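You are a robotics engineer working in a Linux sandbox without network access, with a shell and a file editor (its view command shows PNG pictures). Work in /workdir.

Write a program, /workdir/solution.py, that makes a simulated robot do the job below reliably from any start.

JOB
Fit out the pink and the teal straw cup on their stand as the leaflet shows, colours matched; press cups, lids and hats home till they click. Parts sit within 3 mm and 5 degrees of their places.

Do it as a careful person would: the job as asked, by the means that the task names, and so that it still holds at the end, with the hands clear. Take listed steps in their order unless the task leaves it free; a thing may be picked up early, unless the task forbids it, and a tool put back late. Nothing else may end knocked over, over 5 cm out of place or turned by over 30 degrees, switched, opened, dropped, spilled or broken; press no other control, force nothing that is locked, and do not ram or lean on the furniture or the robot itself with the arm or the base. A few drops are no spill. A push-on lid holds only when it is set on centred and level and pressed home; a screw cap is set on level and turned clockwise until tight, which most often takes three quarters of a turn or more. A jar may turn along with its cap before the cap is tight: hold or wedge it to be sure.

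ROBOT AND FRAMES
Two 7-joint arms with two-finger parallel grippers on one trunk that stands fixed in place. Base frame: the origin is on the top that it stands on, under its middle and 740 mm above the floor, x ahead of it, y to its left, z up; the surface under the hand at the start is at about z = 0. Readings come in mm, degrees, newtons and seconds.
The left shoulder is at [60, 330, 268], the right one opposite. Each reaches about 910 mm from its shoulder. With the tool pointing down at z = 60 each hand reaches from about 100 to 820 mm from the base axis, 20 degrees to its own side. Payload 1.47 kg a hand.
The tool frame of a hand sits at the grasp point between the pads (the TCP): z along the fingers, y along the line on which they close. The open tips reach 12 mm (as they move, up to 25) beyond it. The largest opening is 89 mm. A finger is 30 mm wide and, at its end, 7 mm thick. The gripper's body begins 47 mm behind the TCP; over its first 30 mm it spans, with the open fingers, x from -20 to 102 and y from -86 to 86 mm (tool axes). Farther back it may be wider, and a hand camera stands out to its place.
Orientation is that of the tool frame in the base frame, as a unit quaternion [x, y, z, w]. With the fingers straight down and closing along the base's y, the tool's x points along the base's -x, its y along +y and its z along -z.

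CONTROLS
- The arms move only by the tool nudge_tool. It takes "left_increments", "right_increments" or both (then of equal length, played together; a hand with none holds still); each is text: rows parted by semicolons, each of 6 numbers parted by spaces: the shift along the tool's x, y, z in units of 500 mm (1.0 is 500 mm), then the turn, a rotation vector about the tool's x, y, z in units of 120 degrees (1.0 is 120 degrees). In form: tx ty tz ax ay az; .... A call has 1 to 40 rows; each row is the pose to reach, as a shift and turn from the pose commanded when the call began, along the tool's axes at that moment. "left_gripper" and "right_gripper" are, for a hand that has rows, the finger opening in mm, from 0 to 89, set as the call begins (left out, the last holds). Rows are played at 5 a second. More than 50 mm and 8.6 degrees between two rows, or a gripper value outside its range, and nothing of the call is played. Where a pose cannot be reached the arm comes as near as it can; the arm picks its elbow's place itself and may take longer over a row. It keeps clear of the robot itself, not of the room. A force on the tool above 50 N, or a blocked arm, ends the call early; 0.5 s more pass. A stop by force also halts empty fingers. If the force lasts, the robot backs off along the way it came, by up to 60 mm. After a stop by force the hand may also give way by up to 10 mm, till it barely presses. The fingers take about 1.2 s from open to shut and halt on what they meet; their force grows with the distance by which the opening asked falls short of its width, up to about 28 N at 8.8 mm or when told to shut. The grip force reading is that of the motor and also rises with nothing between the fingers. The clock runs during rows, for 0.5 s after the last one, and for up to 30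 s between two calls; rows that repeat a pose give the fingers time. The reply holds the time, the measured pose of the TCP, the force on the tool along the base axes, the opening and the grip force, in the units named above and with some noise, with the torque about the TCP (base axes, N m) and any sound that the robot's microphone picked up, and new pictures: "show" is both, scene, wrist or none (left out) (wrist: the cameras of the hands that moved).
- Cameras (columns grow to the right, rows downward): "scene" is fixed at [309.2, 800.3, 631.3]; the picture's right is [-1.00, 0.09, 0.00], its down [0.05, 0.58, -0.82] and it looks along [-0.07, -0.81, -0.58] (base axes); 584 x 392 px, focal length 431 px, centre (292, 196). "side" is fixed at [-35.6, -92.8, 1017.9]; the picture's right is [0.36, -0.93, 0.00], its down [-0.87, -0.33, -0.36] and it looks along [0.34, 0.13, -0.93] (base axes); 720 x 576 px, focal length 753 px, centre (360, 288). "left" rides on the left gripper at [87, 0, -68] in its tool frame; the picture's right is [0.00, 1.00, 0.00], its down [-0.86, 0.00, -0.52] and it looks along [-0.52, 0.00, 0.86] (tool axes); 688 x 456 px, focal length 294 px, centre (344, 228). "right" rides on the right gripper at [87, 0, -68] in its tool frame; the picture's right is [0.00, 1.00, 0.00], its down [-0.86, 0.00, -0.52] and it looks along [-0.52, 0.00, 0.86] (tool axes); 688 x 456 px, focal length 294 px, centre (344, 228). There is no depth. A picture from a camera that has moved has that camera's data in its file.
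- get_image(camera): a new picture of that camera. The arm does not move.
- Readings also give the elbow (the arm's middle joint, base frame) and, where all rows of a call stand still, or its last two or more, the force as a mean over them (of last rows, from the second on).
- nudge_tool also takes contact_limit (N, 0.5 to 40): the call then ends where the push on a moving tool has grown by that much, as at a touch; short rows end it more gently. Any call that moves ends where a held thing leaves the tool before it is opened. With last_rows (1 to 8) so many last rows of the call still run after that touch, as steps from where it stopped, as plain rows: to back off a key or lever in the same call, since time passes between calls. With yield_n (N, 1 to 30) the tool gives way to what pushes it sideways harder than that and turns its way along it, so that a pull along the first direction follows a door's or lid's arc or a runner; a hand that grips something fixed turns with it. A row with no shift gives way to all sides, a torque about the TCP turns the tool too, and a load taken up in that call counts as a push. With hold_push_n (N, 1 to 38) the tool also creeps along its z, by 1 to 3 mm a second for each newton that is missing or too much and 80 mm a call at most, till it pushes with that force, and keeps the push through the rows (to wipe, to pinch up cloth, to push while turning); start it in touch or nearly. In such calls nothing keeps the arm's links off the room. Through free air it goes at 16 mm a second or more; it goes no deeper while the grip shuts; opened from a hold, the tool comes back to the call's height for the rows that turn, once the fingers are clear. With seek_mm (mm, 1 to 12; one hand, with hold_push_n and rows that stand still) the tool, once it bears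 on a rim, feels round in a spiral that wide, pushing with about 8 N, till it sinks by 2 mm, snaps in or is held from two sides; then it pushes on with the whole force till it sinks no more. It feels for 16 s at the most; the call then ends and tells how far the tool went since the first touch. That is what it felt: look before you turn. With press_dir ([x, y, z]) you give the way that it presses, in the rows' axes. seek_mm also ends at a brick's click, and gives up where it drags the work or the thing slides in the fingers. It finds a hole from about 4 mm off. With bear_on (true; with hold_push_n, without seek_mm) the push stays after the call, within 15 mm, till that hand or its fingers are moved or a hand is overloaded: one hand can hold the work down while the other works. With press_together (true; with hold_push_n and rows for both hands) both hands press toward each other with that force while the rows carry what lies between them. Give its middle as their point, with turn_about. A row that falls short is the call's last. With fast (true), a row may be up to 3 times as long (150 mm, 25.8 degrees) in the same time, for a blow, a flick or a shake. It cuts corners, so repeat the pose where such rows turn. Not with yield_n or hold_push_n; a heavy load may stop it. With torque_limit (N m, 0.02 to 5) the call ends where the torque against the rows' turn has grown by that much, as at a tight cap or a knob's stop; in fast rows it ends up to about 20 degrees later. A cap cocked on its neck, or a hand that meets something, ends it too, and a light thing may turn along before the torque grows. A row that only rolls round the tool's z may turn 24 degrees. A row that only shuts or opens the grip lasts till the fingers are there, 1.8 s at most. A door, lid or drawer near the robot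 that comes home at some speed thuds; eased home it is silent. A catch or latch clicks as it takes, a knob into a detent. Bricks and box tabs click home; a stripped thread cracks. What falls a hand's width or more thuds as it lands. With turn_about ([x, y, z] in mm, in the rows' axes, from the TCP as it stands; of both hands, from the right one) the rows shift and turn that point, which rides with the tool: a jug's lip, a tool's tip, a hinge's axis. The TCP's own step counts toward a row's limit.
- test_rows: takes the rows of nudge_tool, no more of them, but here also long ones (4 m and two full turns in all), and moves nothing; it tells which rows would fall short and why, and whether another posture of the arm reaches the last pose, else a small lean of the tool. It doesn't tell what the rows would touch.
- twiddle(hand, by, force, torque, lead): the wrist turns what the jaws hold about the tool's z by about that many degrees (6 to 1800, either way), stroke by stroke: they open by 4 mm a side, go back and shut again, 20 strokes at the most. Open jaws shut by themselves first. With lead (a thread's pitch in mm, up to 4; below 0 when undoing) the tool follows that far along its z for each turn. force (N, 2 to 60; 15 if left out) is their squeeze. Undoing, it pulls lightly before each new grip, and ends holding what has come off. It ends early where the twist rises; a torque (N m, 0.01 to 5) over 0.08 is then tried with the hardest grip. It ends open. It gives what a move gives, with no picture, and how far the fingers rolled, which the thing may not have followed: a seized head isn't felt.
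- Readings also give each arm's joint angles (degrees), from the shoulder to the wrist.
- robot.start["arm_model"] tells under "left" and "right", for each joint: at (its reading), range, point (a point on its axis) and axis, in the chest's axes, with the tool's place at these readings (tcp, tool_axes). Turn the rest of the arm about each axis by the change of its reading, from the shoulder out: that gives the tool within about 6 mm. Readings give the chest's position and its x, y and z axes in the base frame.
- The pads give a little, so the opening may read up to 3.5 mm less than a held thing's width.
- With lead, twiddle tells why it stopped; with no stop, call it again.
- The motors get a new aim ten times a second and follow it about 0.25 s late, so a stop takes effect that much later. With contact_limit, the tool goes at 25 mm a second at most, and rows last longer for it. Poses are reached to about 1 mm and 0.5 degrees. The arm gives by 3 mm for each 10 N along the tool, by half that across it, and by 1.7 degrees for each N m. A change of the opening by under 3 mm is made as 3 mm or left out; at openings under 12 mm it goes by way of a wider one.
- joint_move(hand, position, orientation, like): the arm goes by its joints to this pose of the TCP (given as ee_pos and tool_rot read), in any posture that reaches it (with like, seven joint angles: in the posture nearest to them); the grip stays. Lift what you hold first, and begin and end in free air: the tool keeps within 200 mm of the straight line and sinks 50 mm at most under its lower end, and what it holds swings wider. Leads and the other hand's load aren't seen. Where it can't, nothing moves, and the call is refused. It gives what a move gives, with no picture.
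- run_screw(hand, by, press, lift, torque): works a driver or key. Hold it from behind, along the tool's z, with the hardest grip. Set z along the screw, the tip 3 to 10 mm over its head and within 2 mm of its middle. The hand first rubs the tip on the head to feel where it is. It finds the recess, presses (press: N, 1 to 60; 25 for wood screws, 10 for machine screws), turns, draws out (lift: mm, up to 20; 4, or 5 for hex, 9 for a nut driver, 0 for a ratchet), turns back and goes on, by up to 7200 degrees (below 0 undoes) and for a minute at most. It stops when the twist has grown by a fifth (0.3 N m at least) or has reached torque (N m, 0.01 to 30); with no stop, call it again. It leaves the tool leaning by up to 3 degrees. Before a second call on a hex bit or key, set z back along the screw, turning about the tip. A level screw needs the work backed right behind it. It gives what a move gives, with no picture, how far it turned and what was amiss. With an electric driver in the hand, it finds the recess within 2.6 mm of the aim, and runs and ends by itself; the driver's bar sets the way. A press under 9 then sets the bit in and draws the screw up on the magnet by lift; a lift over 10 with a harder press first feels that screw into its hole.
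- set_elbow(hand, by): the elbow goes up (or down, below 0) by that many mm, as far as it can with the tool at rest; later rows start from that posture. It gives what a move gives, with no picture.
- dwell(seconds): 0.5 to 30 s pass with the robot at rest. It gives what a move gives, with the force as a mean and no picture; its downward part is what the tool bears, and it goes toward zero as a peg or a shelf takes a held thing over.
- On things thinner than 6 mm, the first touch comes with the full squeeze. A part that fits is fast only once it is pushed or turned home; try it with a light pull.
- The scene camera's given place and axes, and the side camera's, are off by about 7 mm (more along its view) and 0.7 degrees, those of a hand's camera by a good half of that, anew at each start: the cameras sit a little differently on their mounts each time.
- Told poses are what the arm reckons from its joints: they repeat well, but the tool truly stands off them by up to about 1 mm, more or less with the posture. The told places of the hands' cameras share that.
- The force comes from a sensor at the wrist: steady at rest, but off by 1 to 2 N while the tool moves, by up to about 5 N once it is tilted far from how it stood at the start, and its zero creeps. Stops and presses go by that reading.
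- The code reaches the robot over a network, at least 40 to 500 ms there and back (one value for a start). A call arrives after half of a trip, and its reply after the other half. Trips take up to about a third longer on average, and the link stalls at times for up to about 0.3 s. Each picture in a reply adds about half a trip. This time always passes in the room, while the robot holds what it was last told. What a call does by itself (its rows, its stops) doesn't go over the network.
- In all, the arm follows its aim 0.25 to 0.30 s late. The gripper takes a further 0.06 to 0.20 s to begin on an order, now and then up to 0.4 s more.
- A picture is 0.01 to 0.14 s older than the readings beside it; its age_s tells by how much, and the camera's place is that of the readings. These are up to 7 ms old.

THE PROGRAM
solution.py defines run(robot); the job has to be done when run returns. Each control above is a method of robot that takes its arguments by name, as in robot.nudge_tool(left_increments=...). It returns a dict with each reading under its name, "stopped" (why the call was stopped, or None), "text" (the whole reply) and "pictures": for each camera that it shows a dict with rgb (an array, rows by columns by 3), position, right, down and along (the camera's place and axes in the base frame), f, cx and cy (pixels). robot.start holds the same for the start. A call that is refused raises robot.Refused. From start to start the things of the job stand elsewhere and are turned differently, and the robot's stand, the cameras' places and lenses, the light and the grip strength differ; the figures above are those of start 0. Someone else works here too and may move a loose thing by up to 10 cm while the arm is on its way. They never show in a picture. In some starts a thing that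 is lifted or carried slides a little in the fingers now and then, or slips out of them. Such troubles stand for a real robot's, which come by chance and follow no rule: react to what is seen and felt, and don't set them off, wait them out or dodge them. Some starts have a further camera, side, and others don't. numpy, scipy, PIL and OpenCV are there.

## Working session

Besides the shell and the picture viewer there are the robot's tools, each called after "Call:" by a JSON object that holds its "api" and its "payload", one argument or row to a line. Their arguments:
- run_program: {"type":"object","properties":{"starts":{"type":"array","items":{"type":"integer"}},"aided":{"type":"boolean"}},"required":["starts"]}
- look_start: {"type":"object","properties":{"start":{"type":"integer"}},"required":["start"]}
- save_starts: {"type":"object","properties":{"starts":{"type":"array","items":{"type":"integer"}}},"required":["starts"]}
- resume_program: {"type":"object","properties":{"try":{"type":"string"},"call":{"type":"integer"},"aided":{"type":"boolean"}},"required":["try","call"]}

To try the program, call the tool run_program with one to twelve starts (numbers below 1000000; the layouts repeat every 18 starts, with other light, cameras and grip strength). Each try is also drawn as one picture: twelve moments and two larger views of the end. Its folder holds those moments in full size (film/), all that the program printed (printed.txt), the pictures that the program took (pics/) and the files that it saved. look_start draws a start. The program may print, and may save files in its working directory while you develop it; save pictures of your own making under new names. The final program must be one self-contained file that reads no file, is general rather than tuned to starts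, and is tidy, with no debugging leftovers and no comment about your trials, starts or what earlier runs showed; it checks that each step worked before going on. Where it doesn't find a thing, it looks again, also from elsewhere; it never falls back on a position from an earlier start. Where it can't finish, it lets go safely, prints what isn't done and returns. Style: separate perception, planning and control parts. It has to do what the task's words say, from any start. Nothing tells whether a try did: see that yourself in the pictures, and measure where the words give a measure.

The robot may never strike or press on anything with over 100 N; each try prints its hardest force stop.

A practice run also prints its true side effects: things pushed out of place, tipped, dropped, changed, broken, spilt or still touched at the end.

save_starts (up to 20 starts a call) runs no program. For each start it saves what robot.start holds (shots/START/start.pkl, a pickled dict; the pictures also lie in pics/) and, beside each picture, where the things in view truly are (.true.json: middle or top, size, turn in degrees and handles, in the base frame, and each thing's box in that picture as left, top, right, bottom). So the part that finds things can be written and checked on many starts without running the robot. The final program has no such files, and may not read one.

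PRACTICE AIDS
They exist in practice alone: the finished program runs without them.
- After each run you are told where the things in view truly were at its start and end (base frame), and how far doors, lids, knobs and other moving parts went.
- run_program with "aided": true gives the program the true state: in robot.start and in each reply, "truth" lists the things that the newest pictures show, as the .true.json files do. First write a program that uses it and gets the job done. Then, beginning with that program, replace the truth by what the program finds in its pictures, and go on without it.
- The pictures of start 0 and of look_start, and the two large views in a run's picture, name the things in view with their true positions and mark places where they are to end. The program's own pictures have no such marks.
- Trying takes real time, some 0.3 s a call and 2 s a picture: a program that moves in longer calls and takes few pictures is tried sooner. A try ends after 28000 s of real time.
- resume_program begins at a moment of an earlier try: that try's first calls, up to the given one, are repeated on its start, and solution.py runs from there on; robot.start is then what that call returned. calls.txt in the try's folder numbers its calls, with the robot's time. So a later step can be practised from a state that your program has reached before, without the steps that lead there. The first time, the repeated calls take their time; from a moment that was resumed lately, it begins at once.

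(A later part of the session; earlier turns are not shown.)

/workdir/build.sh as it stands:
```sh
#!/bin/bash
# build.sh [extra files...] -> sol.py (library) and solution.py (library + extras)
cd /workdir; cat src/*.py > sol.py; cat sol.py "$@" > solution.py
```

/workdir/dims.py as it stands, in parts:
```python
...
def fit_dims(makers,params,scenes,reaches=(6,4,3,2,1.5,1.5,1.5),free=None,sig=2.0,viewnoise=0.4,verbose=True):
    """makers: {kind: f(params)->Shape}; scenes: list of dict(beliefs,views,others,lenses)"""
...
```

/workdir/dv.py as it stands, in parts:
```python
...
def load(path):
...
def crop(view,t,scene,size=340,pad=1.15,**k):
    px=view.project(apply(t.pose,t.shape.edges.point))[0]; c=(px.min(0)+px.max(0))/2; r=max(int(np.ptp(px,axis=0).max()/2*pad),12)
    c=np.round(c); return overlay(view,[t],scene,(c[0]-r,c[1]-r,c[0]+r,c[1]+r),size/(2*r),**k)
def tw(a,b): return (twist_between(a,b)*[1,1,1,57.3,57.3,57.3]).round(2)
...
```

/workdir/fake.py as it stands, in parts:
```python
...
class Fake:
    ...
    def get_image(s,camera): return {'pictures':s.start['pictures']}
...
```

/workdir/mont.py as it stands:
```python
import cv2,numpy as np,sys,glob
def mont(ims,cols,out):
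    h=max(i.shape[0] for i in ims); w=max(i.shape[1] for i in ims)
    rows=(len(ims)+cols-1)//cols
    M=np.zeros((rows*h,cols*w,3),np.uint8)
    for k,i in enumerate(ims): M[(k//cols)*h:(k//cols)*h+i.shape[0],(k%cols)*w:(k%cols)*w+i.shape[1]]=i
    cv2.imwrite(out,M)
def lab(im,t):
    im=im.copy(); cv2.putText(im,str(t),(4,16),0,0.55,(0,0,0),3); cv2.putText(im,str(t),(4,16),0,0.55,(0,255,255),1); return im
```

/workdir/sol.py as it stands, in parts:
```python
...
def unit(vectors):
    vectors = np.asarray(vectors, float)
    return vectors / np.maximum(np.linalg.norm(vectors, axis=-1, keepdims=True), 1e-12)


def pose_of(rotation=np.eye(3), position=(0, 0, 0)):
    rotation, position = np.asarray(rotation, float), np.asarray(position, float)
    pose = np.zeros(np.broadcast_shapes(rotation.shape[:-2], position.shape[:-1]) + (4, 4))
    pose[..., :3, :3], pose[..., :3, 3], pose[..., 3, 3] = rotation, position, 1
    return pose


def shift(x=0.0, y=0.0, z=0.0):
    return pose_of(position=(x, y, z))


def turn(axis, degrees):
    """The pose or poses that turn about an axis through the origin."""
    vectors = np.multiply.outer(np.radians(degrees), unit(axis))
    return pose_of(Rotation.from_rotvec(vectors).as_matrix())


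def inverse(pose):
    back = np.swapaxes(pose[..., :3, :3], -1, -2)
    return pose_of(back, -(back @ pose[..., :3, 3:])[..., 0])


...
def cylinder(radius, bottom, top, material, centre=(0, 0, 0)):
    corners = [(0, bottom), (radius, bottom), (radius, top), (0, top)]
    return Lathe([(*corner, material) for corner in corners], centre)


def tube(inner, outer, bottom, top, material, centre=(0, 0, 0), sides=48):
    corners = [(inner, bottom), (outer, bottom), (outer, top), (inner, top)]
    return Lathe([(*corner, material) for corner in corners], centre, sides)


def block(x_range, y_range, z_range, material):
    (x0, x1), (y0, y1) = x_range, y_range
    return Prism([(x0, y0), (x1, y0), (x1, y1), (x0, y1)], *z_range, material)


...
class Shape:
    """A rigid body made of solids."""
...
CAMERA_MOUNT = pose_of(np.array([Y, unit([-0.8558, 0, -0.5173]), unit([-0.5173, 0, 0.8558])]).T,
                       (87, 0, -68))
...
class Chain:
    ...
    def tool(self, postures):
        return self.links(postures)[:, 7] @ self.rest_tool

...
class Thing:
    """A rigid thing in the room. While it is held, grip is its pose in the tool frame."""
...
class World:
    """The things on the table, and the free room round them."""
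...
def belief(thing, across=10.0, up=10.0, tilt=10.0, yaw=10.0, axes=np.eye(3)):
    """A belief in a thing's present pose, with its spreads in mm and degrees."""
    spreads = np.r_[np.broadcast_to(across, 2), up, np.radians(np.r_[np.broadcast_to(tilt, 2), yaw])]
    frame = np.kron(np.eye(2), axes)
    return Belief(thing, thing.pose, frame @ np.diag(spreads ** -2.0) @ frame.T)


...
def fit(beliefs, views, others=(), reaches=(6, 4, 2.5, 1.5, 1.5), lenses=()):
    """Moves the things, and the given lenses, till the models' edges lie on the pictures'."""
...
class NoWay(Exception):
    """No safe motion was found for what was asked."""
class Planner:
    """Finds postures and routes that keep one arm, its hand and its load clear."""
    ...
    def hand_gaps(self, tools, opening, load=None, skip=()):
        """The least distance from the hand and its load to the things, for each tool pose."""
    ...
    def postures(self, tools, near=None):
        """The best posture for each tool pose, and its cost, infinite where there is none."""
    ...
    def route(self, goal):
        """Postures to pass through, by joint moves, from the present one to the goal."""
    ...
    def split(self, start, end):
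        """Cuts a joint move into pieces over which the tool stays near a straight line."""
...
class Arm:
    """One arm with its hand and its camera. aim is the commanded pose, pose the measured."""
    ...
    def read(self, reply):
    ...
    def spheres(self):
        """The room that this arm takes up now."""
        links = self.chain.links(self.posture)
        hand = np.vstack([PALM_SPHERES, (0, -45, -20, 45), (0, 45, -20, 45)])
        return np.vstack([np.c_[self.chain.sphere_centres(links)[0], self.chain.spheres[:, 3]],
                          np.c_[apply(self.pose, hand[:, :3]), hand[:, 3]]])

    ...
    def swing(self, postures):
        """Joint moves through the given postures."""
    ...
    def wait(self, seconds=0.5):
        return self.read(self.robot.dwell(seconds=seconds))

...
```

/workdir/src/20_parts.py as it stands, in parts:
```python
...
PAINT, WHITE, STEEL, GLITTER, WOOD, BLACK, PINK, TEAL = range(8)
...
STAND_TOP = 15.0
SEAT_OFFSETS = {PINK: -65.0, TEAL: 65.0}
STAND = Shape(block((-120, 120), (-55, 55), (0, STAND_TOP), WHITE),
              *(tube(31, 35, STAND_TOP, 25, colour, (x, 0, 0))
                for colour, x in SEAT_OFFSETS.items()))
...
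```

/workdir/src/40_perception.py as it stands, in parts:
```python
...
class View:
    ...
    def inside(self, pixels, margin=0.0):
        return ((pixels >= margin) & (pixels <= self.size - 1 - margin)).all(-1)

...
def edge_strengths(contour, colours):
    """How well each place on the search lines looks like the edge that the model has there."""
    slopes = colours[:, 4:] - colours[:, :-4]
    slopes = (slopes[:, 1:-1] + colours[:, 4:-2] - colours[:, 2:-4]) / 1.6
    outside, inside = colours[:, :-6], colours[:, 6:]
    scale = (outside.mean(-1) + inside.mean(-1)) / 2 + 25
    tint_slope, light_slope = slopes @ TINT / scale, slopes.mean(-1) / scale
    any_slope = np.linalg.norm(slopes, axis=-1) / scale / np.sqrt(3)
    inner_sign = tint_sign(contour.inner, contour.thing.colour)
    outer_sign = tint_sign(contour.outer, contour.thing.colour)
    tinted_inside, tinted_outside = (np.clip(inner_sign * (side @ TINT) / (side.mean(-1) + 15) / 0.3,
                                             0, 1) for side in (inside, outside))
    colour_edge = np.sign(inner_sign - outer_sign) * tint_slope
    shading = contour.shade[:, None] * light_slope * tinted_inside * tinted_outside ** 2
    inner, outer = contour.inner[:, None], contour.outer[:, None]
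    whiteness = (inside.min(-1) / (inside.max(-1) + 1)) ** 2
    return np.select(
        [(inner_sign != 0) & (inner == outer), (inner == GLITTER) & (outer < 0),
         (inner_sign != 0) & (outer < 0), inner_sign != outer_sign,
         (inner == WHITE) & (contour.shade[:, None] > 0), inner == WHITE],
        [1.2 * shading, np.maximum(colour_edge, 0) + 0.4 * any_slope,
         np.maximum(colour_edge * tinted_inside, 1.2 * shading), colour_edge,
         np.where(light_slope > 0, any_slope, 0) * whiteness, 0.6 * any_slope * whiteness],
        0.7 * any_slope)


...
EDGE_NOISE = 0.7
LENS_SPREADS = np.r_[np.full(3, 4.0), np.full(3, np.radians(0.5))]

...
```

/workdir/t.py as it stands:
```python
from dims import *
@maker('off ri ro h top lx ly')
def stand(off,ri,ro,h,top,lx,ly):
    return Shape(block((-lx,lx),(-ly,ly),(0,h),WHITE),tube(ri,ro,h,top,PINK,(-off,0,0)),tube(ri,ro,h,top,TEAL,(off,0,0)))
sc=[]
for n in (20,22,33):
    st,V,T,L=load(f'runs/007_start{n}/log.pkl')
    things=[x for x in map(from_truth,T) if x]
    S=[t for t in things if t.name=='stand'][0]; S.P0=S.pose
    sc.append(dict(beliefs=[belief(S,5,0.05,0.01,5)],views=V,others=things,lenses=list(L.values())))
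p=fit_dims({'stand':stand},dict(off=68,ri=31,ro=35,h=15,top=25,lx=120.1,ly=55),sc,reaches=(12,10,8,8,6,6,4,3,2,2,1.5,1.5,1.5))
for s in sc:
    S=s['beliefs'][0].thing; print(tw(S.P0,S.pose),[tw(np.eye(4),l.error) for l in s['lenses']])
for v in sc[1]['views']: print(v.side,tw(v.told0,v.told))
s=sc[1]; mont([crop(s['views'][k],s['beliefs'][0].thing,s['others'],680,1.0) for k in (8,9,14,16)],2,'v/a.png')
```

```bash
cd /workdir && sed -i "s/p=fit_dims({'stand':stand},dict(off=68,ri=31,ro=35,h=15,top=25,lx=120.1,ly=55),sc,/p=fit_dims({'stand':stand},dict(off=68,ri=31,ro=35,h=15,top=25,lx=120.1,ly=55),sc,free='off ri ro h lx ly'.split(),/" t.py && time python3 t.py
```

```text
n 31737 mad px 0.295 {'off': '68.14±0.03', 'ri': '31.33±0.01', 'ro': '34.84±0.02', 'h': '15.34±0.02', 'lx': '119.77±0.05', 'ly': '54.71±0.02'}
[ 0.72 -0.92  0.   -0.   -0.    0.47] [array([-1.04, -3.17,  4.93,  0.11,  0.  ,  0.17]), array([ 1.84, -0.52,  5.86,  0.11,  0.04,  0.23])]
[ 0.62  0.58 -0.   -0.    0.    0.43] [array([-5.25, -5.1 ,  6.01, -0.42,  0.04, -0.14]), array([-2.06, -0.09,  4.72,  0.12, -0.12, -0.16])]
[ 0.67 -0.14 -0.   -0.01  0.01 -0.17] [array([-1.82,  0.48,  2.78, -0.44,  0.1 , -0.29]), array([-0.47, -4.02, -9.47, -0.07, -0.05,  0.05])]
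left [-0.11 -0.22  0.06 -0.01 -0.   -0.02]
right [-0.43  0.32 -0.07  0.02  0.02  0.  ]
right [ 0.47 -0.27  0.93  0.02 -0.01  0.01]
right [-0.24 -0.27  0.37  0.    0.01 -0.01]
right [-0.03  0.03  0.11 -0.    0.   -0.01]
left [ 0.15 -0.07  0.43 -0.   -0.02  0.04]
left [-0.09 -0.23 -0.11 -0.01 -0.   -0.01]
left [-0.08 -0.07  0.13 -0.    0.    0.01]
left [ 0.28 -0.35 -0.03 -0.02  0.   -0.01]
left [ 0.22 -0.15 -0.16  0.01 -0.    0.01]
left [-0.02 -0.48  0.   -0.03  0.   -0.01]
left [ 0.44 -0.63 -0.09  0.02 -0.02  0.02]
left [ 0.   -0.13 -0.09 -0.02 -0.02  0.  ]
left [-0.25 -0.22  0.09 -0.01  0.01 -0.03]
right [ 0.06  0.46 -0.4   0.01 -0.01  0.01]
right [ 0.1   0.96 -0.34  0.02 -0.02 -0.02]
right [-0.16  0.4  -0.29  0.03  0.01 -0.02]
right [-0.28  0.6  -0.14  0.01  0.01  0.01]
right [-0.02  0.35 -0.13  0.01 -0.01  0.  ]
real	0m12.114s
user	0m21.166s
sys	0m0.294s
```

View /workdir/v/a.png

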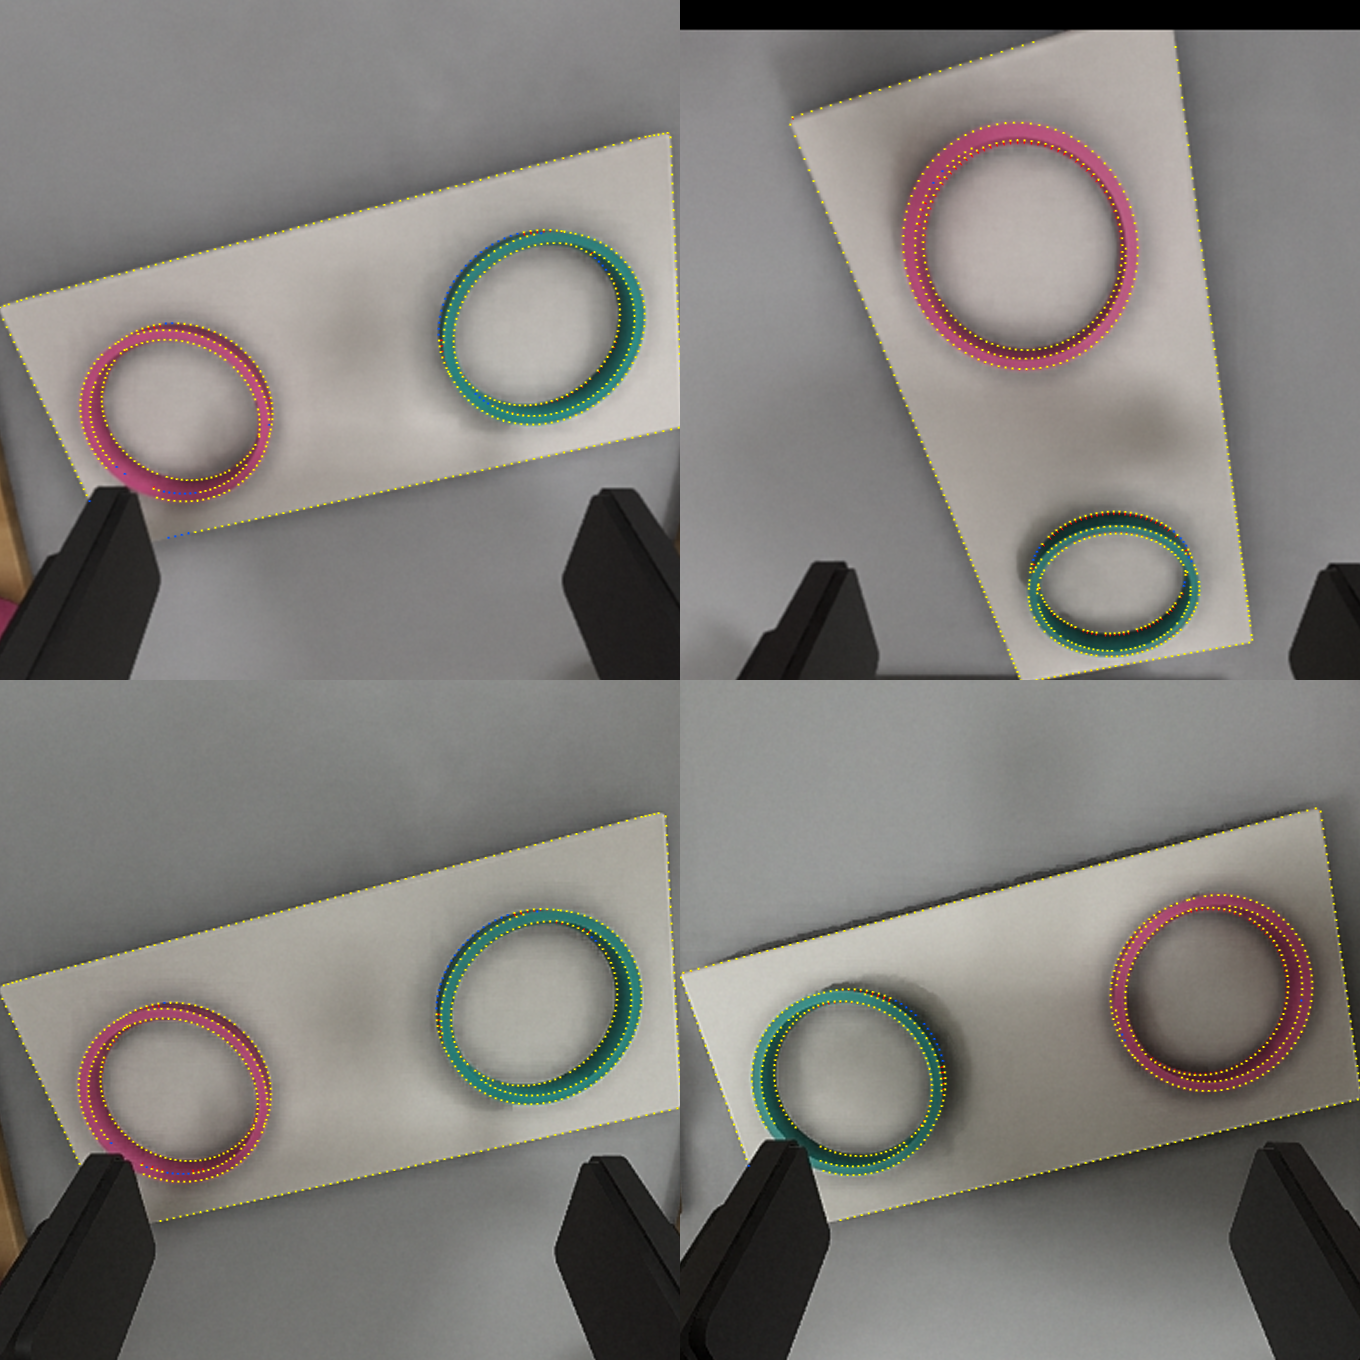

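```bash
cd /workdir && python3 - <<'E'
import re
s=open('src/20_parts.py').read()
s=s.replace("{PINK: -65.0, TEAL: 65.0}","{PINK: -68.0, TEAL: 68.0}").replace("tube(31, 35, STAND_TOP","tube(31.2, 34.9, STAND_TOP")
open('src/20_parts.py','w').write(s)
s=open('src/40_perception.py').read()
s=s.replace("LENS_SPREADS = np.r_[np.full(3, 4.0), np.full(3, np.radians(0.5))]","LENS_SPREADS = np.r_[3.0, 3.0, 6.0, np.full(3, np.radians(0.35))]")
s=s.replace("    scale = (outside.mean(-1) + inside.mean(-1)) / 2 + 25\n","    scale = colours.mean((1, 2))[:, None] + 25\n")
open('src/40_perception.py','w').write(s)
E
./build.sh
cat > dev_close.py <<'E'

def camera_tool(eye, target, right):
    along = unit(np.subtract(target, eye)); right = unit(right - along * (right @ along))
    return pose_of(np.array([right, np.cross(along, right), along]).T, eye) @ inverse(CAMERA_MOUNT)

import pickle
def run(robot):
    arms = {s: Arm(robot, s) for s in ('left', 'right')}
    world = World([Thing('zone', Shape(block((100,700),(-600,600),(0,190),WOOD),spacing=100), np.eye(4)),
                   Thing('leaf', Shape(block((-10,300),(-450,450),(0,10),WOOD),spacing=100), shift(430,0,0)@turn(Y,-62))])
    r = arms['right']; world.right_wall = min(-485, (r.spheres()[:,1]-r.spheres()[:,3]).min()-5)
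    plan = {'left': Planner(world, arms['left'], arms['right']), 'right': Planner(world, arms['right'], arms['left'])}
    log = []
    def go(s, tools, extra=0):
        q, c = plan[s].postures(np.array(tools)); c = c + extra + np.where(plan[s].hand_gaps(np.array(tools), arms[s].opening) < 15, np.inf, 0); k = c.argmin(); q = q[k:k+1]
        if not np.isfinite(c[k]): raise NoWay('view')
        path = plan[s].route(q[0]); arms[s].swing(path)
    def shot(s):
        arms[s].wait(); o = robot.get_image(camera=s); log.append((s, arms[s].width, o['pictures'][s], o.get('truth'), arms[s].pose))
    sign = {'left': 1, 'right': -1}
    def view(s, x, y):
        rolls=np.arange(-60,61,15); go(s, [camera_tool((x, sign[s]*y, 380), (x*0.6+0.4*330, sign[s]*y, 0), turn(Z,a)[:3,1]) for a in rolls], abs(rolls)/50); shot(s)
    view('left', 380, 330); 
    view('right', 290, 20); view('right', 380, 300)
    view('left', 290, 220); 
    T = {(t['name'], t['centre'][1] > 0): t for l in log for t in l[3]}.values()
    world.things[0] = Thing('zone', Shape(block((100,700),(-600,600),(0,26),WOOD),spacing=100), np.eye(4))
    for t in T:
        k = t['name'].split()[-1]
        if k in ('cup', 'straw', 'ring', 'boot'):
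            world.things.append(Thing('t', Shape(cylinder({'straw': 14, 'ring': 60, 'boot': 32, 'cup': 30 if t['tilt'] < 10 else 64}[k], 0, t['foot_top_z'][1], WOOD), spacing=100), shift(*t['centre'][:2], 0)))
    for s, colour in (('left', 'teal'), ('right', 'pink')):
        for t in T:
            kind = t['name'].split()[-1]
            if not (kind == 'stand' or (kind == 'charm' and t['centre'][1] * sign[s] > 0) or (colour in t['name'] and kind in ('cup', 'ring', 'boot', 'lid', 'hat'))): continue
            c = np.array(t['centre'])
            for az, el in ((0, 40), (100 * sign[s], 40), (-80 * sign[s], 45), (0, 90)):
                if kind in ('boot', 'lid', 'charm') and az == 100 * sign[s]: continue
                opts = [(a, e, d, r) for a in az + np.array([0, 20, -20, 40, -40]) for e in (el, el+12, el+25) for d in (140, 170, 210) for r in (0, 40, -40)]
                tools = []
                for a, e, d, r in opts:
                    R = turn(Z, a)[:3, :3]; al = R @ [np.cos(np.radians(e)), 0, -np.sin(np.radians(e))]
                    tools.append(camera_tool(c - al*(d + 40 * (kind in ('stand', 'cup'))), c, turn(al, r)[:3, :3] @ R[:, 1]))
                tools = np.array(tools); ok = plan[s].hand_gaps(tools, arms[s].opening) > 15
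                if not ok.any(): continue
                try: go(s, tools[ok], np.array([abs(a-az)/60 + (d-140)/30 + (e-el)/12 + abs(r)/60 for a, e, d, r in opts])[ok])
                except NoWay: continue
                shot(s)
        if s == 'left': view('left', 380, 330)
    pickle.dump((robot.start, log), open('log.pkl', 'wb'))
E
./build.sh dev_close.py
```

```text
(no output)
```

Call:
{"api": "run_program", "payload": {
  "starts": [3,10],
  "aided": true
}}

```text
start 3: the program crashed; ended at 150 s after 89 calls; force stops 0; side effects: none; picture: runs/008_start3/film.png
truly, at the start (base frame, mm): white cup stand middle [289.0, 3.0, 13.0], turned 173.0 degrees; pink cup boot middle [243.0, -195.0, 21.0], turned -90.0 degrees; pink handle ring middle [413.0, -220.0, 40.0], turned -90.0 degrees; pink straw middle [418.0, -360.0, 91.0], turned -90.0 degrees; snowflake charm middle [238.0, -270.0, 21.0], turned -90.0 degrees; teal cup boot middle [225.0, 256.0, 21.0], turned -103.0 degrees; teal handle ring middle [320.0, 180.0, 31.0], turned -17.0 degrees; teal straw middle [434.0, 376.0, 91.0], turned -103.0 degrees; snowflake charm middle [238.0, 330.0, 21.0], turned -103.0 degrees; pink glitter cup middle [329.0, -304.0, 35.0], turned -8.0 degrees; pink cup lid middle [329.0, -218.0, 17.0], turned 11.0 degrees; pink straw hat middle [238.0, -345.0, 22.0], turned -90.0 degrees; teal glitter cup middle [322.0, 364.0, 35.0], turned -47.0 degrees; teal cup lid middle [314.0, 281.0, 17.0], turned -103.0 degrees; teal straw hat middle [374.0, 283.0, 15.0], turned -162.0 degrees; teal parts board middle [325.0, 309.0, 32.0], turned -103.0 degrees
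truly, at the end (base frame, mm): white cup stand middle [289.0, 3.0, 13.0], turned 173.0 degrees; pink cup boot middle [243.0, -195.0, 21.0], turned -90.0 degrees; pink handle ring middle [413.0, -220.0, 40.0], turned -90.0 degrees; pink straw middle [418.0, -360.0, 91.0], turned -90.0 degrees; snowflake charm middle [238.0, -270.0, 21.0], turned -90.0 degrees; teal cup boot middle [225.0, 256.0, 21.0], turned -103.0 degrees; teal handle ring middle [320.0, 180.0, 31.0], turned -17.0 degrees; teal straw middle [434.0, 376.0, 91.0], turned -103.0 degrees; snowflake charm middle [238.0, 330.0, 21.0], turned -103.0 degrees; pink glitter cup middle [329.0, -304.0, 35.0], turned -8.0 degrees; pink cup lid middle [329.0, -218.0, 17.0], turned 11.0 degrees; pink straw hat middle [238.0, -345.0, 22.0], turned -90.0 degrees; teal glitter cup middle [322.0, 364.0, 35.0], turned -47.0 degrees; teal cup lid middle [314.0, 281.0, 17.0], turned -103.0 degrees; teal straw hat middle [374.0, 283.0, 15.0], turned -162.0 degrees; teal parts board middle [325.0, 309.0, 32.0], turned -103.0 degrees
Traceback (most recent call last):
  File "solution.py", line 971, in swing
    reply = self.robot.joint_move(
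Refused: it found no way there; nothing moved

The above exception was the direct cause of the following exception:

Traceback (most recent call last):
  File "solution.py", line 1037, in run
    try: go(s, tools[ok], np.array([abs(a-az)/60 + (d-140)/30 + (e-el)/12 + abs(r)/60 for a, e, d, r in opts])[ok])
         ~~^^^^^^^^^^^^^^^^^^^^^^^^^^^^^^^^^^^^^^^^^^^^^^^^^^^^^^^^^^^^^^^^^^^^^^^^^^^^^^^^^^^^^^^^^^^^^^^^^^^^^^^^
  File "solution.py", line 1008, in go
    path = plan[s].route(q[0]); arms[s].swing(path)
                                ~~~~~~~~~~~~~^^^^^^
  File "solution.py", line 976, in swing
    raise Mishap(f'the {self.side} arm refused a move: {refusal}') from refusal
<run_path>.Mishap: the left arm refused a move: it found no way there; nothing moved

start 10: the program ran to its end; ended at 364 s after 218 calls; force stops 0; side effects: none; picture: runs/008_start10/film.png
truly, at the start (base frame, mm): white cup stand middle [323.0, 103.0, 13.0], turned -166.0 degrees; pink cup boot middle [253.0, -101.0, 21.0], turned -91.0 degrees; pink handle ring middle [423.0, -129.0, 40.0], turned -91.0 degrees; pink straw middle [425.0, -269.0, 91.0], turned -91.0 degrees; snowflake charm middle [247.0, -176.0, 21.0], turned -91.0 degrees; teal cup boot middle [217.0, 258.0, 21.0], turned 177.0 degrees; teal handle ring middle [417.0, 328.0, 40.0], turned -83.0 degrees; teal straw middle [405.0, 467.0, 91.0], turned -83.0 degrees; snowflake charm middle [237.0, 357.0, 21.0], turned -83.0 degrees; pink glitter cup middle [230.0, -253.0, 35.0], turned 15.0 degrees; pink cup lid middle [339.0, -179.0, 17.0], turned -55.0 degrees; pink straw hat middle [344.0, -37.0, 7.0], turned 95.0 degrees; teal glitter cup middle [323.0, 442.0, 66.0], turned -83.0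 degrees; teal cup lid middle [309.0, 249.0, 17.0], turned -28.0 degrees; teal straw hat middle [218.0, 397.0, 15.0], turned -100.0 degrees; pink parts board middle [337.0, -177.0, 32.0], turned -91.0 degrees
truly, at the end (base frame, mm): white cup stand middle [323.0, 103.0, 13.0], turned -166.0 degrees; pink cup boot middle [253.0, -101.0, 21.0], turned -91.0 degrees; pink handle ring middle [423.0, -129.0, 40.0], turned -91.0 degrees; pink straw middle [425.0, -269.0, 91.0], turned -91.0 degrees; snowflake charm middle [247.0, -176.0, 21.0], turned -91.0 degrees; teal cup boot middle [217.0, 258.0, 21.0], turned 177.0 degrees; teal handle ring middle [417.0, 328.0, 40.0], turned -83.0 degrees; teal straw middle [405.0, 467.0, 91.0], turned -83.0 degrees; snowflake charm middle [237.0, 357.0, 21.0], turned -83.0 degrees; pink glitter cup middle [230.0, -253.0, 35.0], turned 15.0 degrees; pink cup lid middle [339.0, -179.0, 17.0], turned -55.0 degrees; pink straw hat middle [344.0, -37.0, 7.0], turned 95.0 degrees; teal glitter cup middle [323.0, 442.0, 66.0], turned -83.0 degrees; teal cup lid middle [309.0, 249.0, 17.0], turned -28.0 degrees; teal straw hat middle [218.0, 397.0, 15.0], turned -100.0 degrees; pink parts board middle [337.0, -177.0, 32.0], turned -91.0 degrees
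```

```bash
cd /workdir && tail -4 runs/008_start3/calls.txt | cut -c1-700; ls runs/008_start3 runs/008_start10; python3 - <<'E'
from dv import *
st,V,T,L=load('runs/008_start10/log.pkl')
print(len(V))
for v in V[:12]: print(v.side,tw(CAMERA_MOUNT,inverse(v.tool)@v.told))
ims=[lab(cv2.resize(cv2.cvtColor(v.raw,cv2.COLOR_RGB2BGR)[60:396,176:512],(200,200)),k) for k,v in enumerate(V)]
mont(ims,8,'v/a.png')
E
```

```text
85 146.6 s joint_move
86 147.9 s dwell
87 148.3 s get_image
88 149.8 s joint_move
runs/008_start10:
calls.txt
film
film.png
log.pkl
pics
printed.txt
solution.py

runs/008_start3:
calls.txt
film
film.png
pics
printed.txt
solution.py
53
left [-1.06 -0.98 -0.04 -0.04  0.04 -0.11]
right [-0.39 -0.51 -0.3  -0.03 -0.02 -0.02]
right [ 0.46 -0.88 -0.03 -0.14  0.07 -0.02]
left [-1.63  0.03  0.    0.08  0.03  0.04]
left [-1.14 -0.2   0.87 -0.04 -0.02  0.  ]
left [ 0.08 -1.05  0.26  0.07 -0.04  0.06]
left [-0.14  1.13  0.39  0.09 -0.03  0.  ]
left [-1.62 -0.25  0.08 -0.14  0.14  0.02]
left [-1.54 -0.35  0.69  0.01  0.02  0.01]
left [-0.64  1.07  0.23  0.09  0.02 -0.09]
left [-1.43 -0.67  0.   -0.09  0.03 -0.08]
left [-1.12 -0.46  0.86 -0.01  0.01 -0.06]
```

View /workdir/v/a.png

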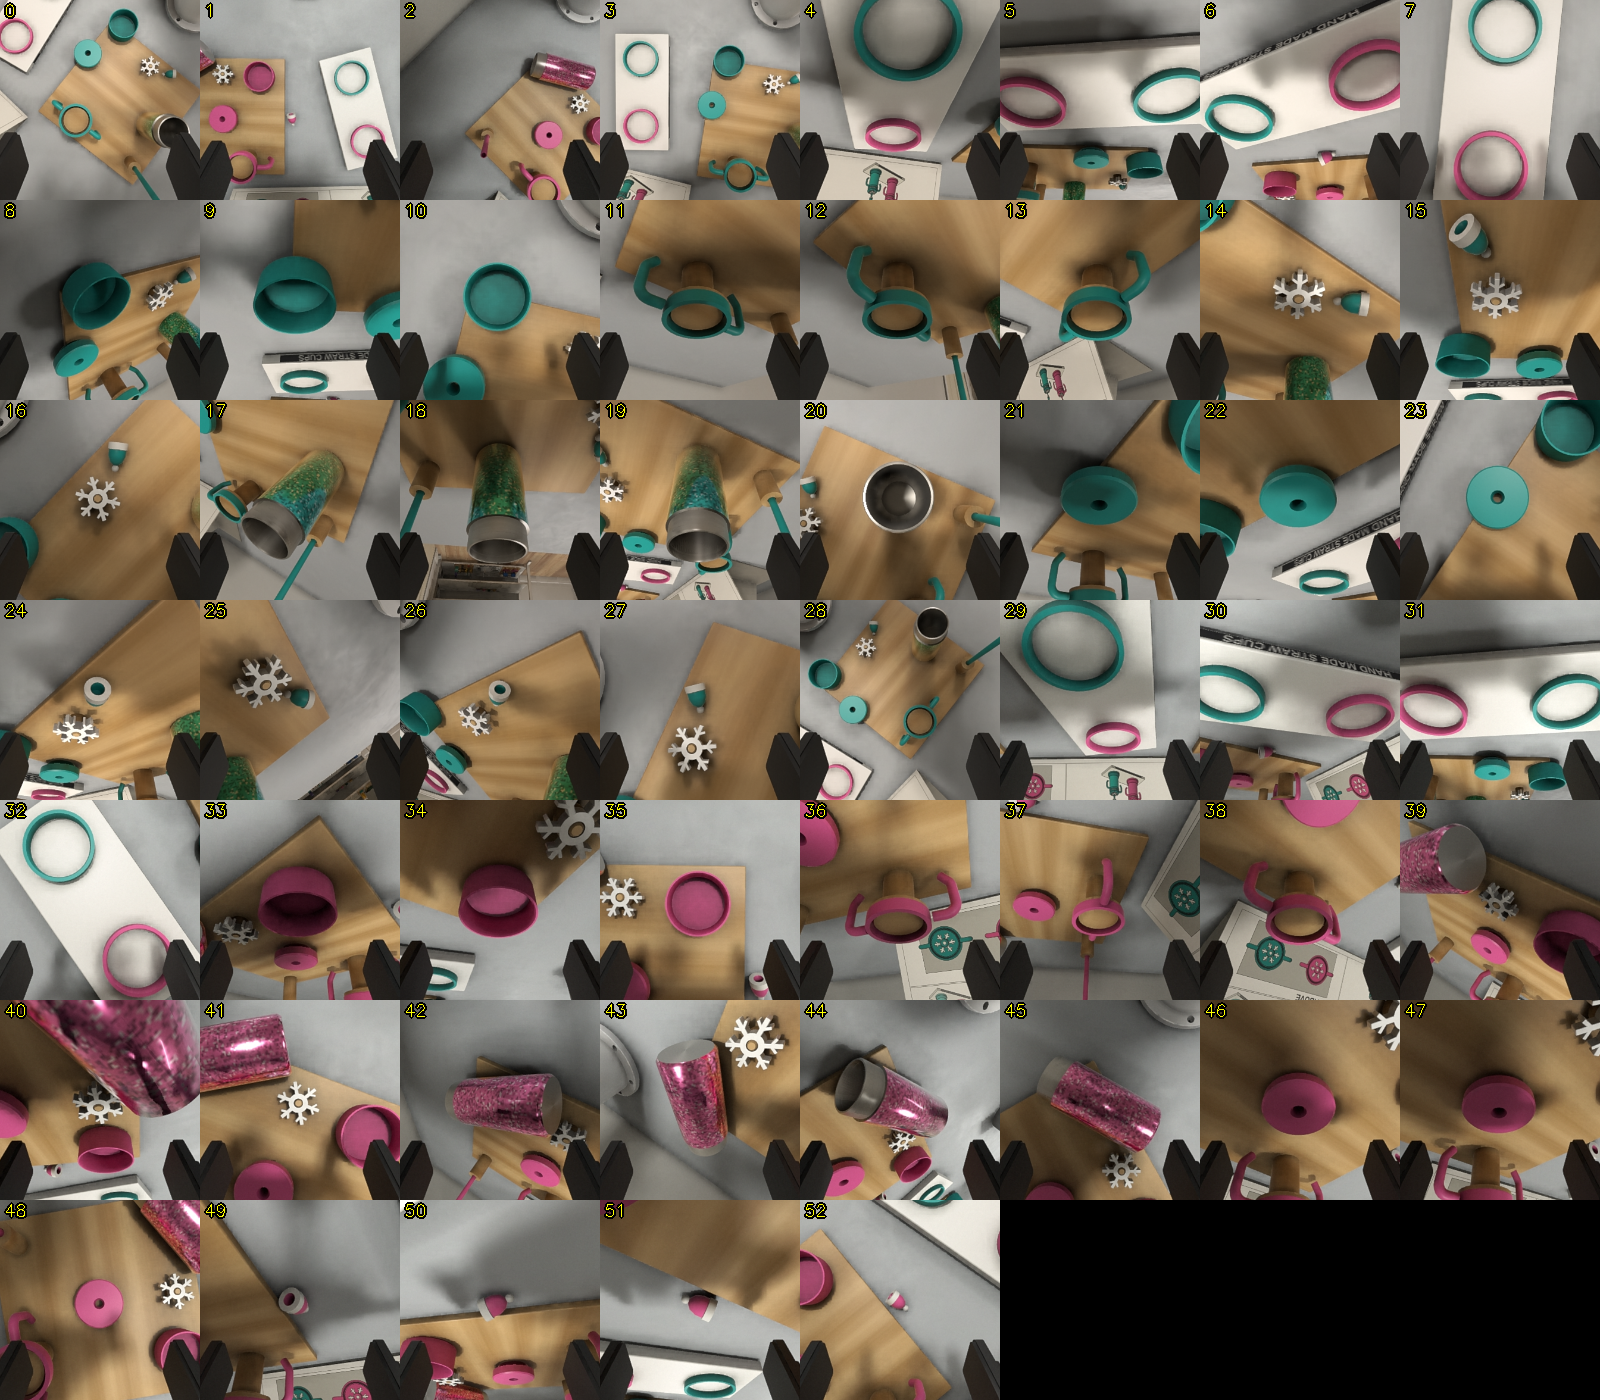

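```bash
cd /workdir && cat > t.py <<'E'
from dims import *
st,V,T,L=load('runs/008_start10/log.pkl')
for v in V[::3]: print(v.side,v.tool[:3,3].round(),v.tool[:3,2].round(2),tw(v.tool@CAMERA_MOUNT,v.told))
for mode in (0,1):
    st,V,T,L=load('runs/008_start10/log.pkl')
    if mode:
        for v in V: v.told=v.tool@CAMERA_MOUNT
    things=[x for x in map(from_truth,T) if x]
    S=[t for t in things if t.name=='stand'][0]; S.P0=S.pose
    B=[belief(S,5,0.05,0.01,5)]
    r=fit(B,V,things,reaches=(16,12,10,8,6,4,2.5,1.5,1.5),lenses=list(L.values())); print(r[0].support,tw(S.P0,S.pose),[tw(np.eye(4),l.error) for l in L.values()])
    B+=[belief(t,2,0.3,0.3,5) for t in things if t.name in('boot','lid','charm')]
    r=fit(B,V,things,reaches=(4,2.5,1.5,1.5),lenses=list(L.values())); print([round(x.support,2) for x in r],tw(S.P0,S.pose),[tw(np.eye(4),l.error) for l in L.values()])
    fit_dims({},{},[dict(beliefs=B,views=V,others=things,lenses=list(L.values()))],reaches=(3,2,1.5))
    print(np.std([tw(v.told0,v.told) for v in V],axis=0))
E
time python3 t.py
```

```text
left [402. 358. 275.] [-0.41 -0.36 -0.84] [ 1.32 -0.04 -0.59  0.04  0.09  0.07]
left [332. 231. 278.] [-0.46 -0.13 -0.88] [ 1.38  0.39 -0.79 -0.09  0.01  0.01]
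left [328. 129.  95.] [-0.04 -0.24 -0.97] [ 1.07 -0.42 -0.34 -0.01  0.09 -0.02]
left [218. 257.  75.] [ 0.04 -0.23 -0.97] [ 1.17 -0.48 -0.07 -0.    0.11  0.07]
left [404. 306. 113.] [ 0.16  0.28 -0.95] [ 1.68  0.15 -0.3  -0.02  0.05  0.03]
left [238. 356.  75.] [ 0.04 -0.24 -0.97] [ 1.47 -0.6  -0.52  0.05  0.09  0.03]
left [329. 408. 146.] [-0.06  0.32 -0.95] [ 0.83  0.5  -0.47  0.02 -0.01 -0.05]
left [307. 246.  71.] [ 0.25  0.21 -0.95] [ 1.55  0.33 -0.1  -0.05  0.11  0.02]
left [216. 399.  69.] [ 0.25 -0.21 -0.95] [ 1.39 -0.3  -0.35  0.01  0.01  0.08]
left [250. 359.  74.] [-0.42  0.51 -0.75] [ 1.2  -0.17 -0.47 -0.02  0.06  0.  ]
right [306. 132.  92.] [ 0.16 -0.28 -0.95] [ 0.26 -1.07  0.77  0.03  0.03  0.06]
right [251. -99.  74.] [ 0.25 -0.21 -0.95] [ 0.69 -0.94  0.54  0.05  0.13 -0.02]
right [ 399. -120.  113.] [ 0.31 -0.11 -0.95] [ 0.43 -0.96  0.4   0.01  0.07  0.05]
right [ 226. -141.   87.] [ 0.26 -0.45 -0.85] [ 0.81 -0.68  0.49 -0.04  0.04 -0.04]
right [ 202. -216.  108.] [ 0.26 -0.45 -0.85] [ 0.51 -0.82  0.57 -0.03  0.16  0.06]
right [ 250. -219.  112.] [-0.26 -0.45 -0.86] [ 0.19 -0.6   0.26 -0.07  0.08  0.05]
right [ 346. -140.  124.] [-0.09 -0.51 -0.85] [ 0.09 -0.38  0.21 -0.05 -0.01  0.06]
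right [343. -35.  61.] [-0.12  0.21 -0.97] [-0.39 -0.42  0.67 -0.01  0.13  0.  ]
0.5490329829070868 [-0.23  0.04 -0.2  -0.   -0.    0.44] [array([1.69, 3.51, 3.24, 0.41, 0.01, 0.02]), array([ 2.5 , -3.52, -1.72,  0.03, -0.21,  0.45])]
[np.float64(0.54), np.float64(0.58), np.float64(0.42), np.float64(0.5), np.float64(0.32), np.float64(0.75), np.float64(0.55)] [-0.35  0.01 -0.42 -0.01 -0.01  0.49] [array([ 1.53,  2.52,  3.66,  0.29,  0.03, -0.08]), array([ 2.25, -3.68, -1.64,  0.03, -0.18,  0.43])]
n 35026 mad px 0.504 {}
[0.49126873 0.47441234 0.35729403 0.04552999 0.03824748 0.0278377 ]
0.5965556710967527 [-0.1   0.38 -0.56  0.   -0.03  0.53] [array([ 1.56,  3.58,  4.52,  0.4 ,  0.07, -0.14]), array([ 1.92, -3.05, -1.32,  0.05, -0.12,  0.39])]
[np.float64(0.59), np.float64(0.57), np.float64(0.42), np.float64(0.5), np.float64(0.36), np.float64(0.73), np.float64(0.56)] [-0.21  0.44 -0.82  0.   -0.02  0.52] [array([ 1.59,  2.91,  4.87,  0.31,  0.06, -0.14]), array([ 2.08, -3.37, -1.24,  0.03, -0.15,  0.41])]
n 35139 mad px 0.497 {}
[0.41588458 0.48789053 0.33416421 0.04512315 0.03554288 0.03852754]
real	0m25.191s
user	0m32.678s
sys	0m0.528s
```

```bash
cd /workdir && cat > t.py <<'E'
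from dims import *
st,V,T,L=load('runs/008_start10/log.pkl')
for v in V: v.told=v.tool@CAMERA_MOUNT
things=[x for x in map(from_truth,T) if x]
S=[t for t in things if t.name=='stand'][0]; S.P0=S.pose
B=[belief(S,5,0.05,0.01,5)]
r=fit(B,V,things,reaches=(16,12,10,8,6,4,2.5,1.5,1.5),lenses=list(L.values()))
B2=[belief(t,2,0.3,2,5) for t in things if t is not S]
r=fit(B2,V,things,reaches=(5,4,2.5,1.5))
pickle.dump((V,T,L,[(t.name,t.pose,t.colour) for t in things]),open('/tmp/s10.pkl','wb'))
g=lambda n,c:[t for t in things if t.name==n and (t.colour==c or (t.colour is None and (t.pose[1,3]>100)==(c==TEAL)))][0]
mont([lab(crop(V[k],g(n,c),things,450,edges=False),k) for k,n,c in [(9,'boot',TEAL),(34,'boot',PINK),(35,'boot',PINK),(22,'lid',TEAL),(47,'lid',PINK),(23,'lid',TEAL),(18,'cup',TEAL),(44,'cup',PINK),(20,'cup',TEAL)]],3,'v/a.png')
mont([lab(crop(V[k],g(n,c),things,450,edges=False),k) for k,n,c in [(11,'ring',TEAL),(36,'ring',PINK),(37,'ring',PINK),(16,'charm',TEAL),(15,'charm',TEAL),(27,'hat',TEAL),(15,'hat',TEAL),(50,'hat',PINK),(24,'hat',TEAL)]],3,'v/b.png')
E
time python3 t.py
```

```text
real	0m13.896s
user	0m13.280s
sys	0m0.727s
```

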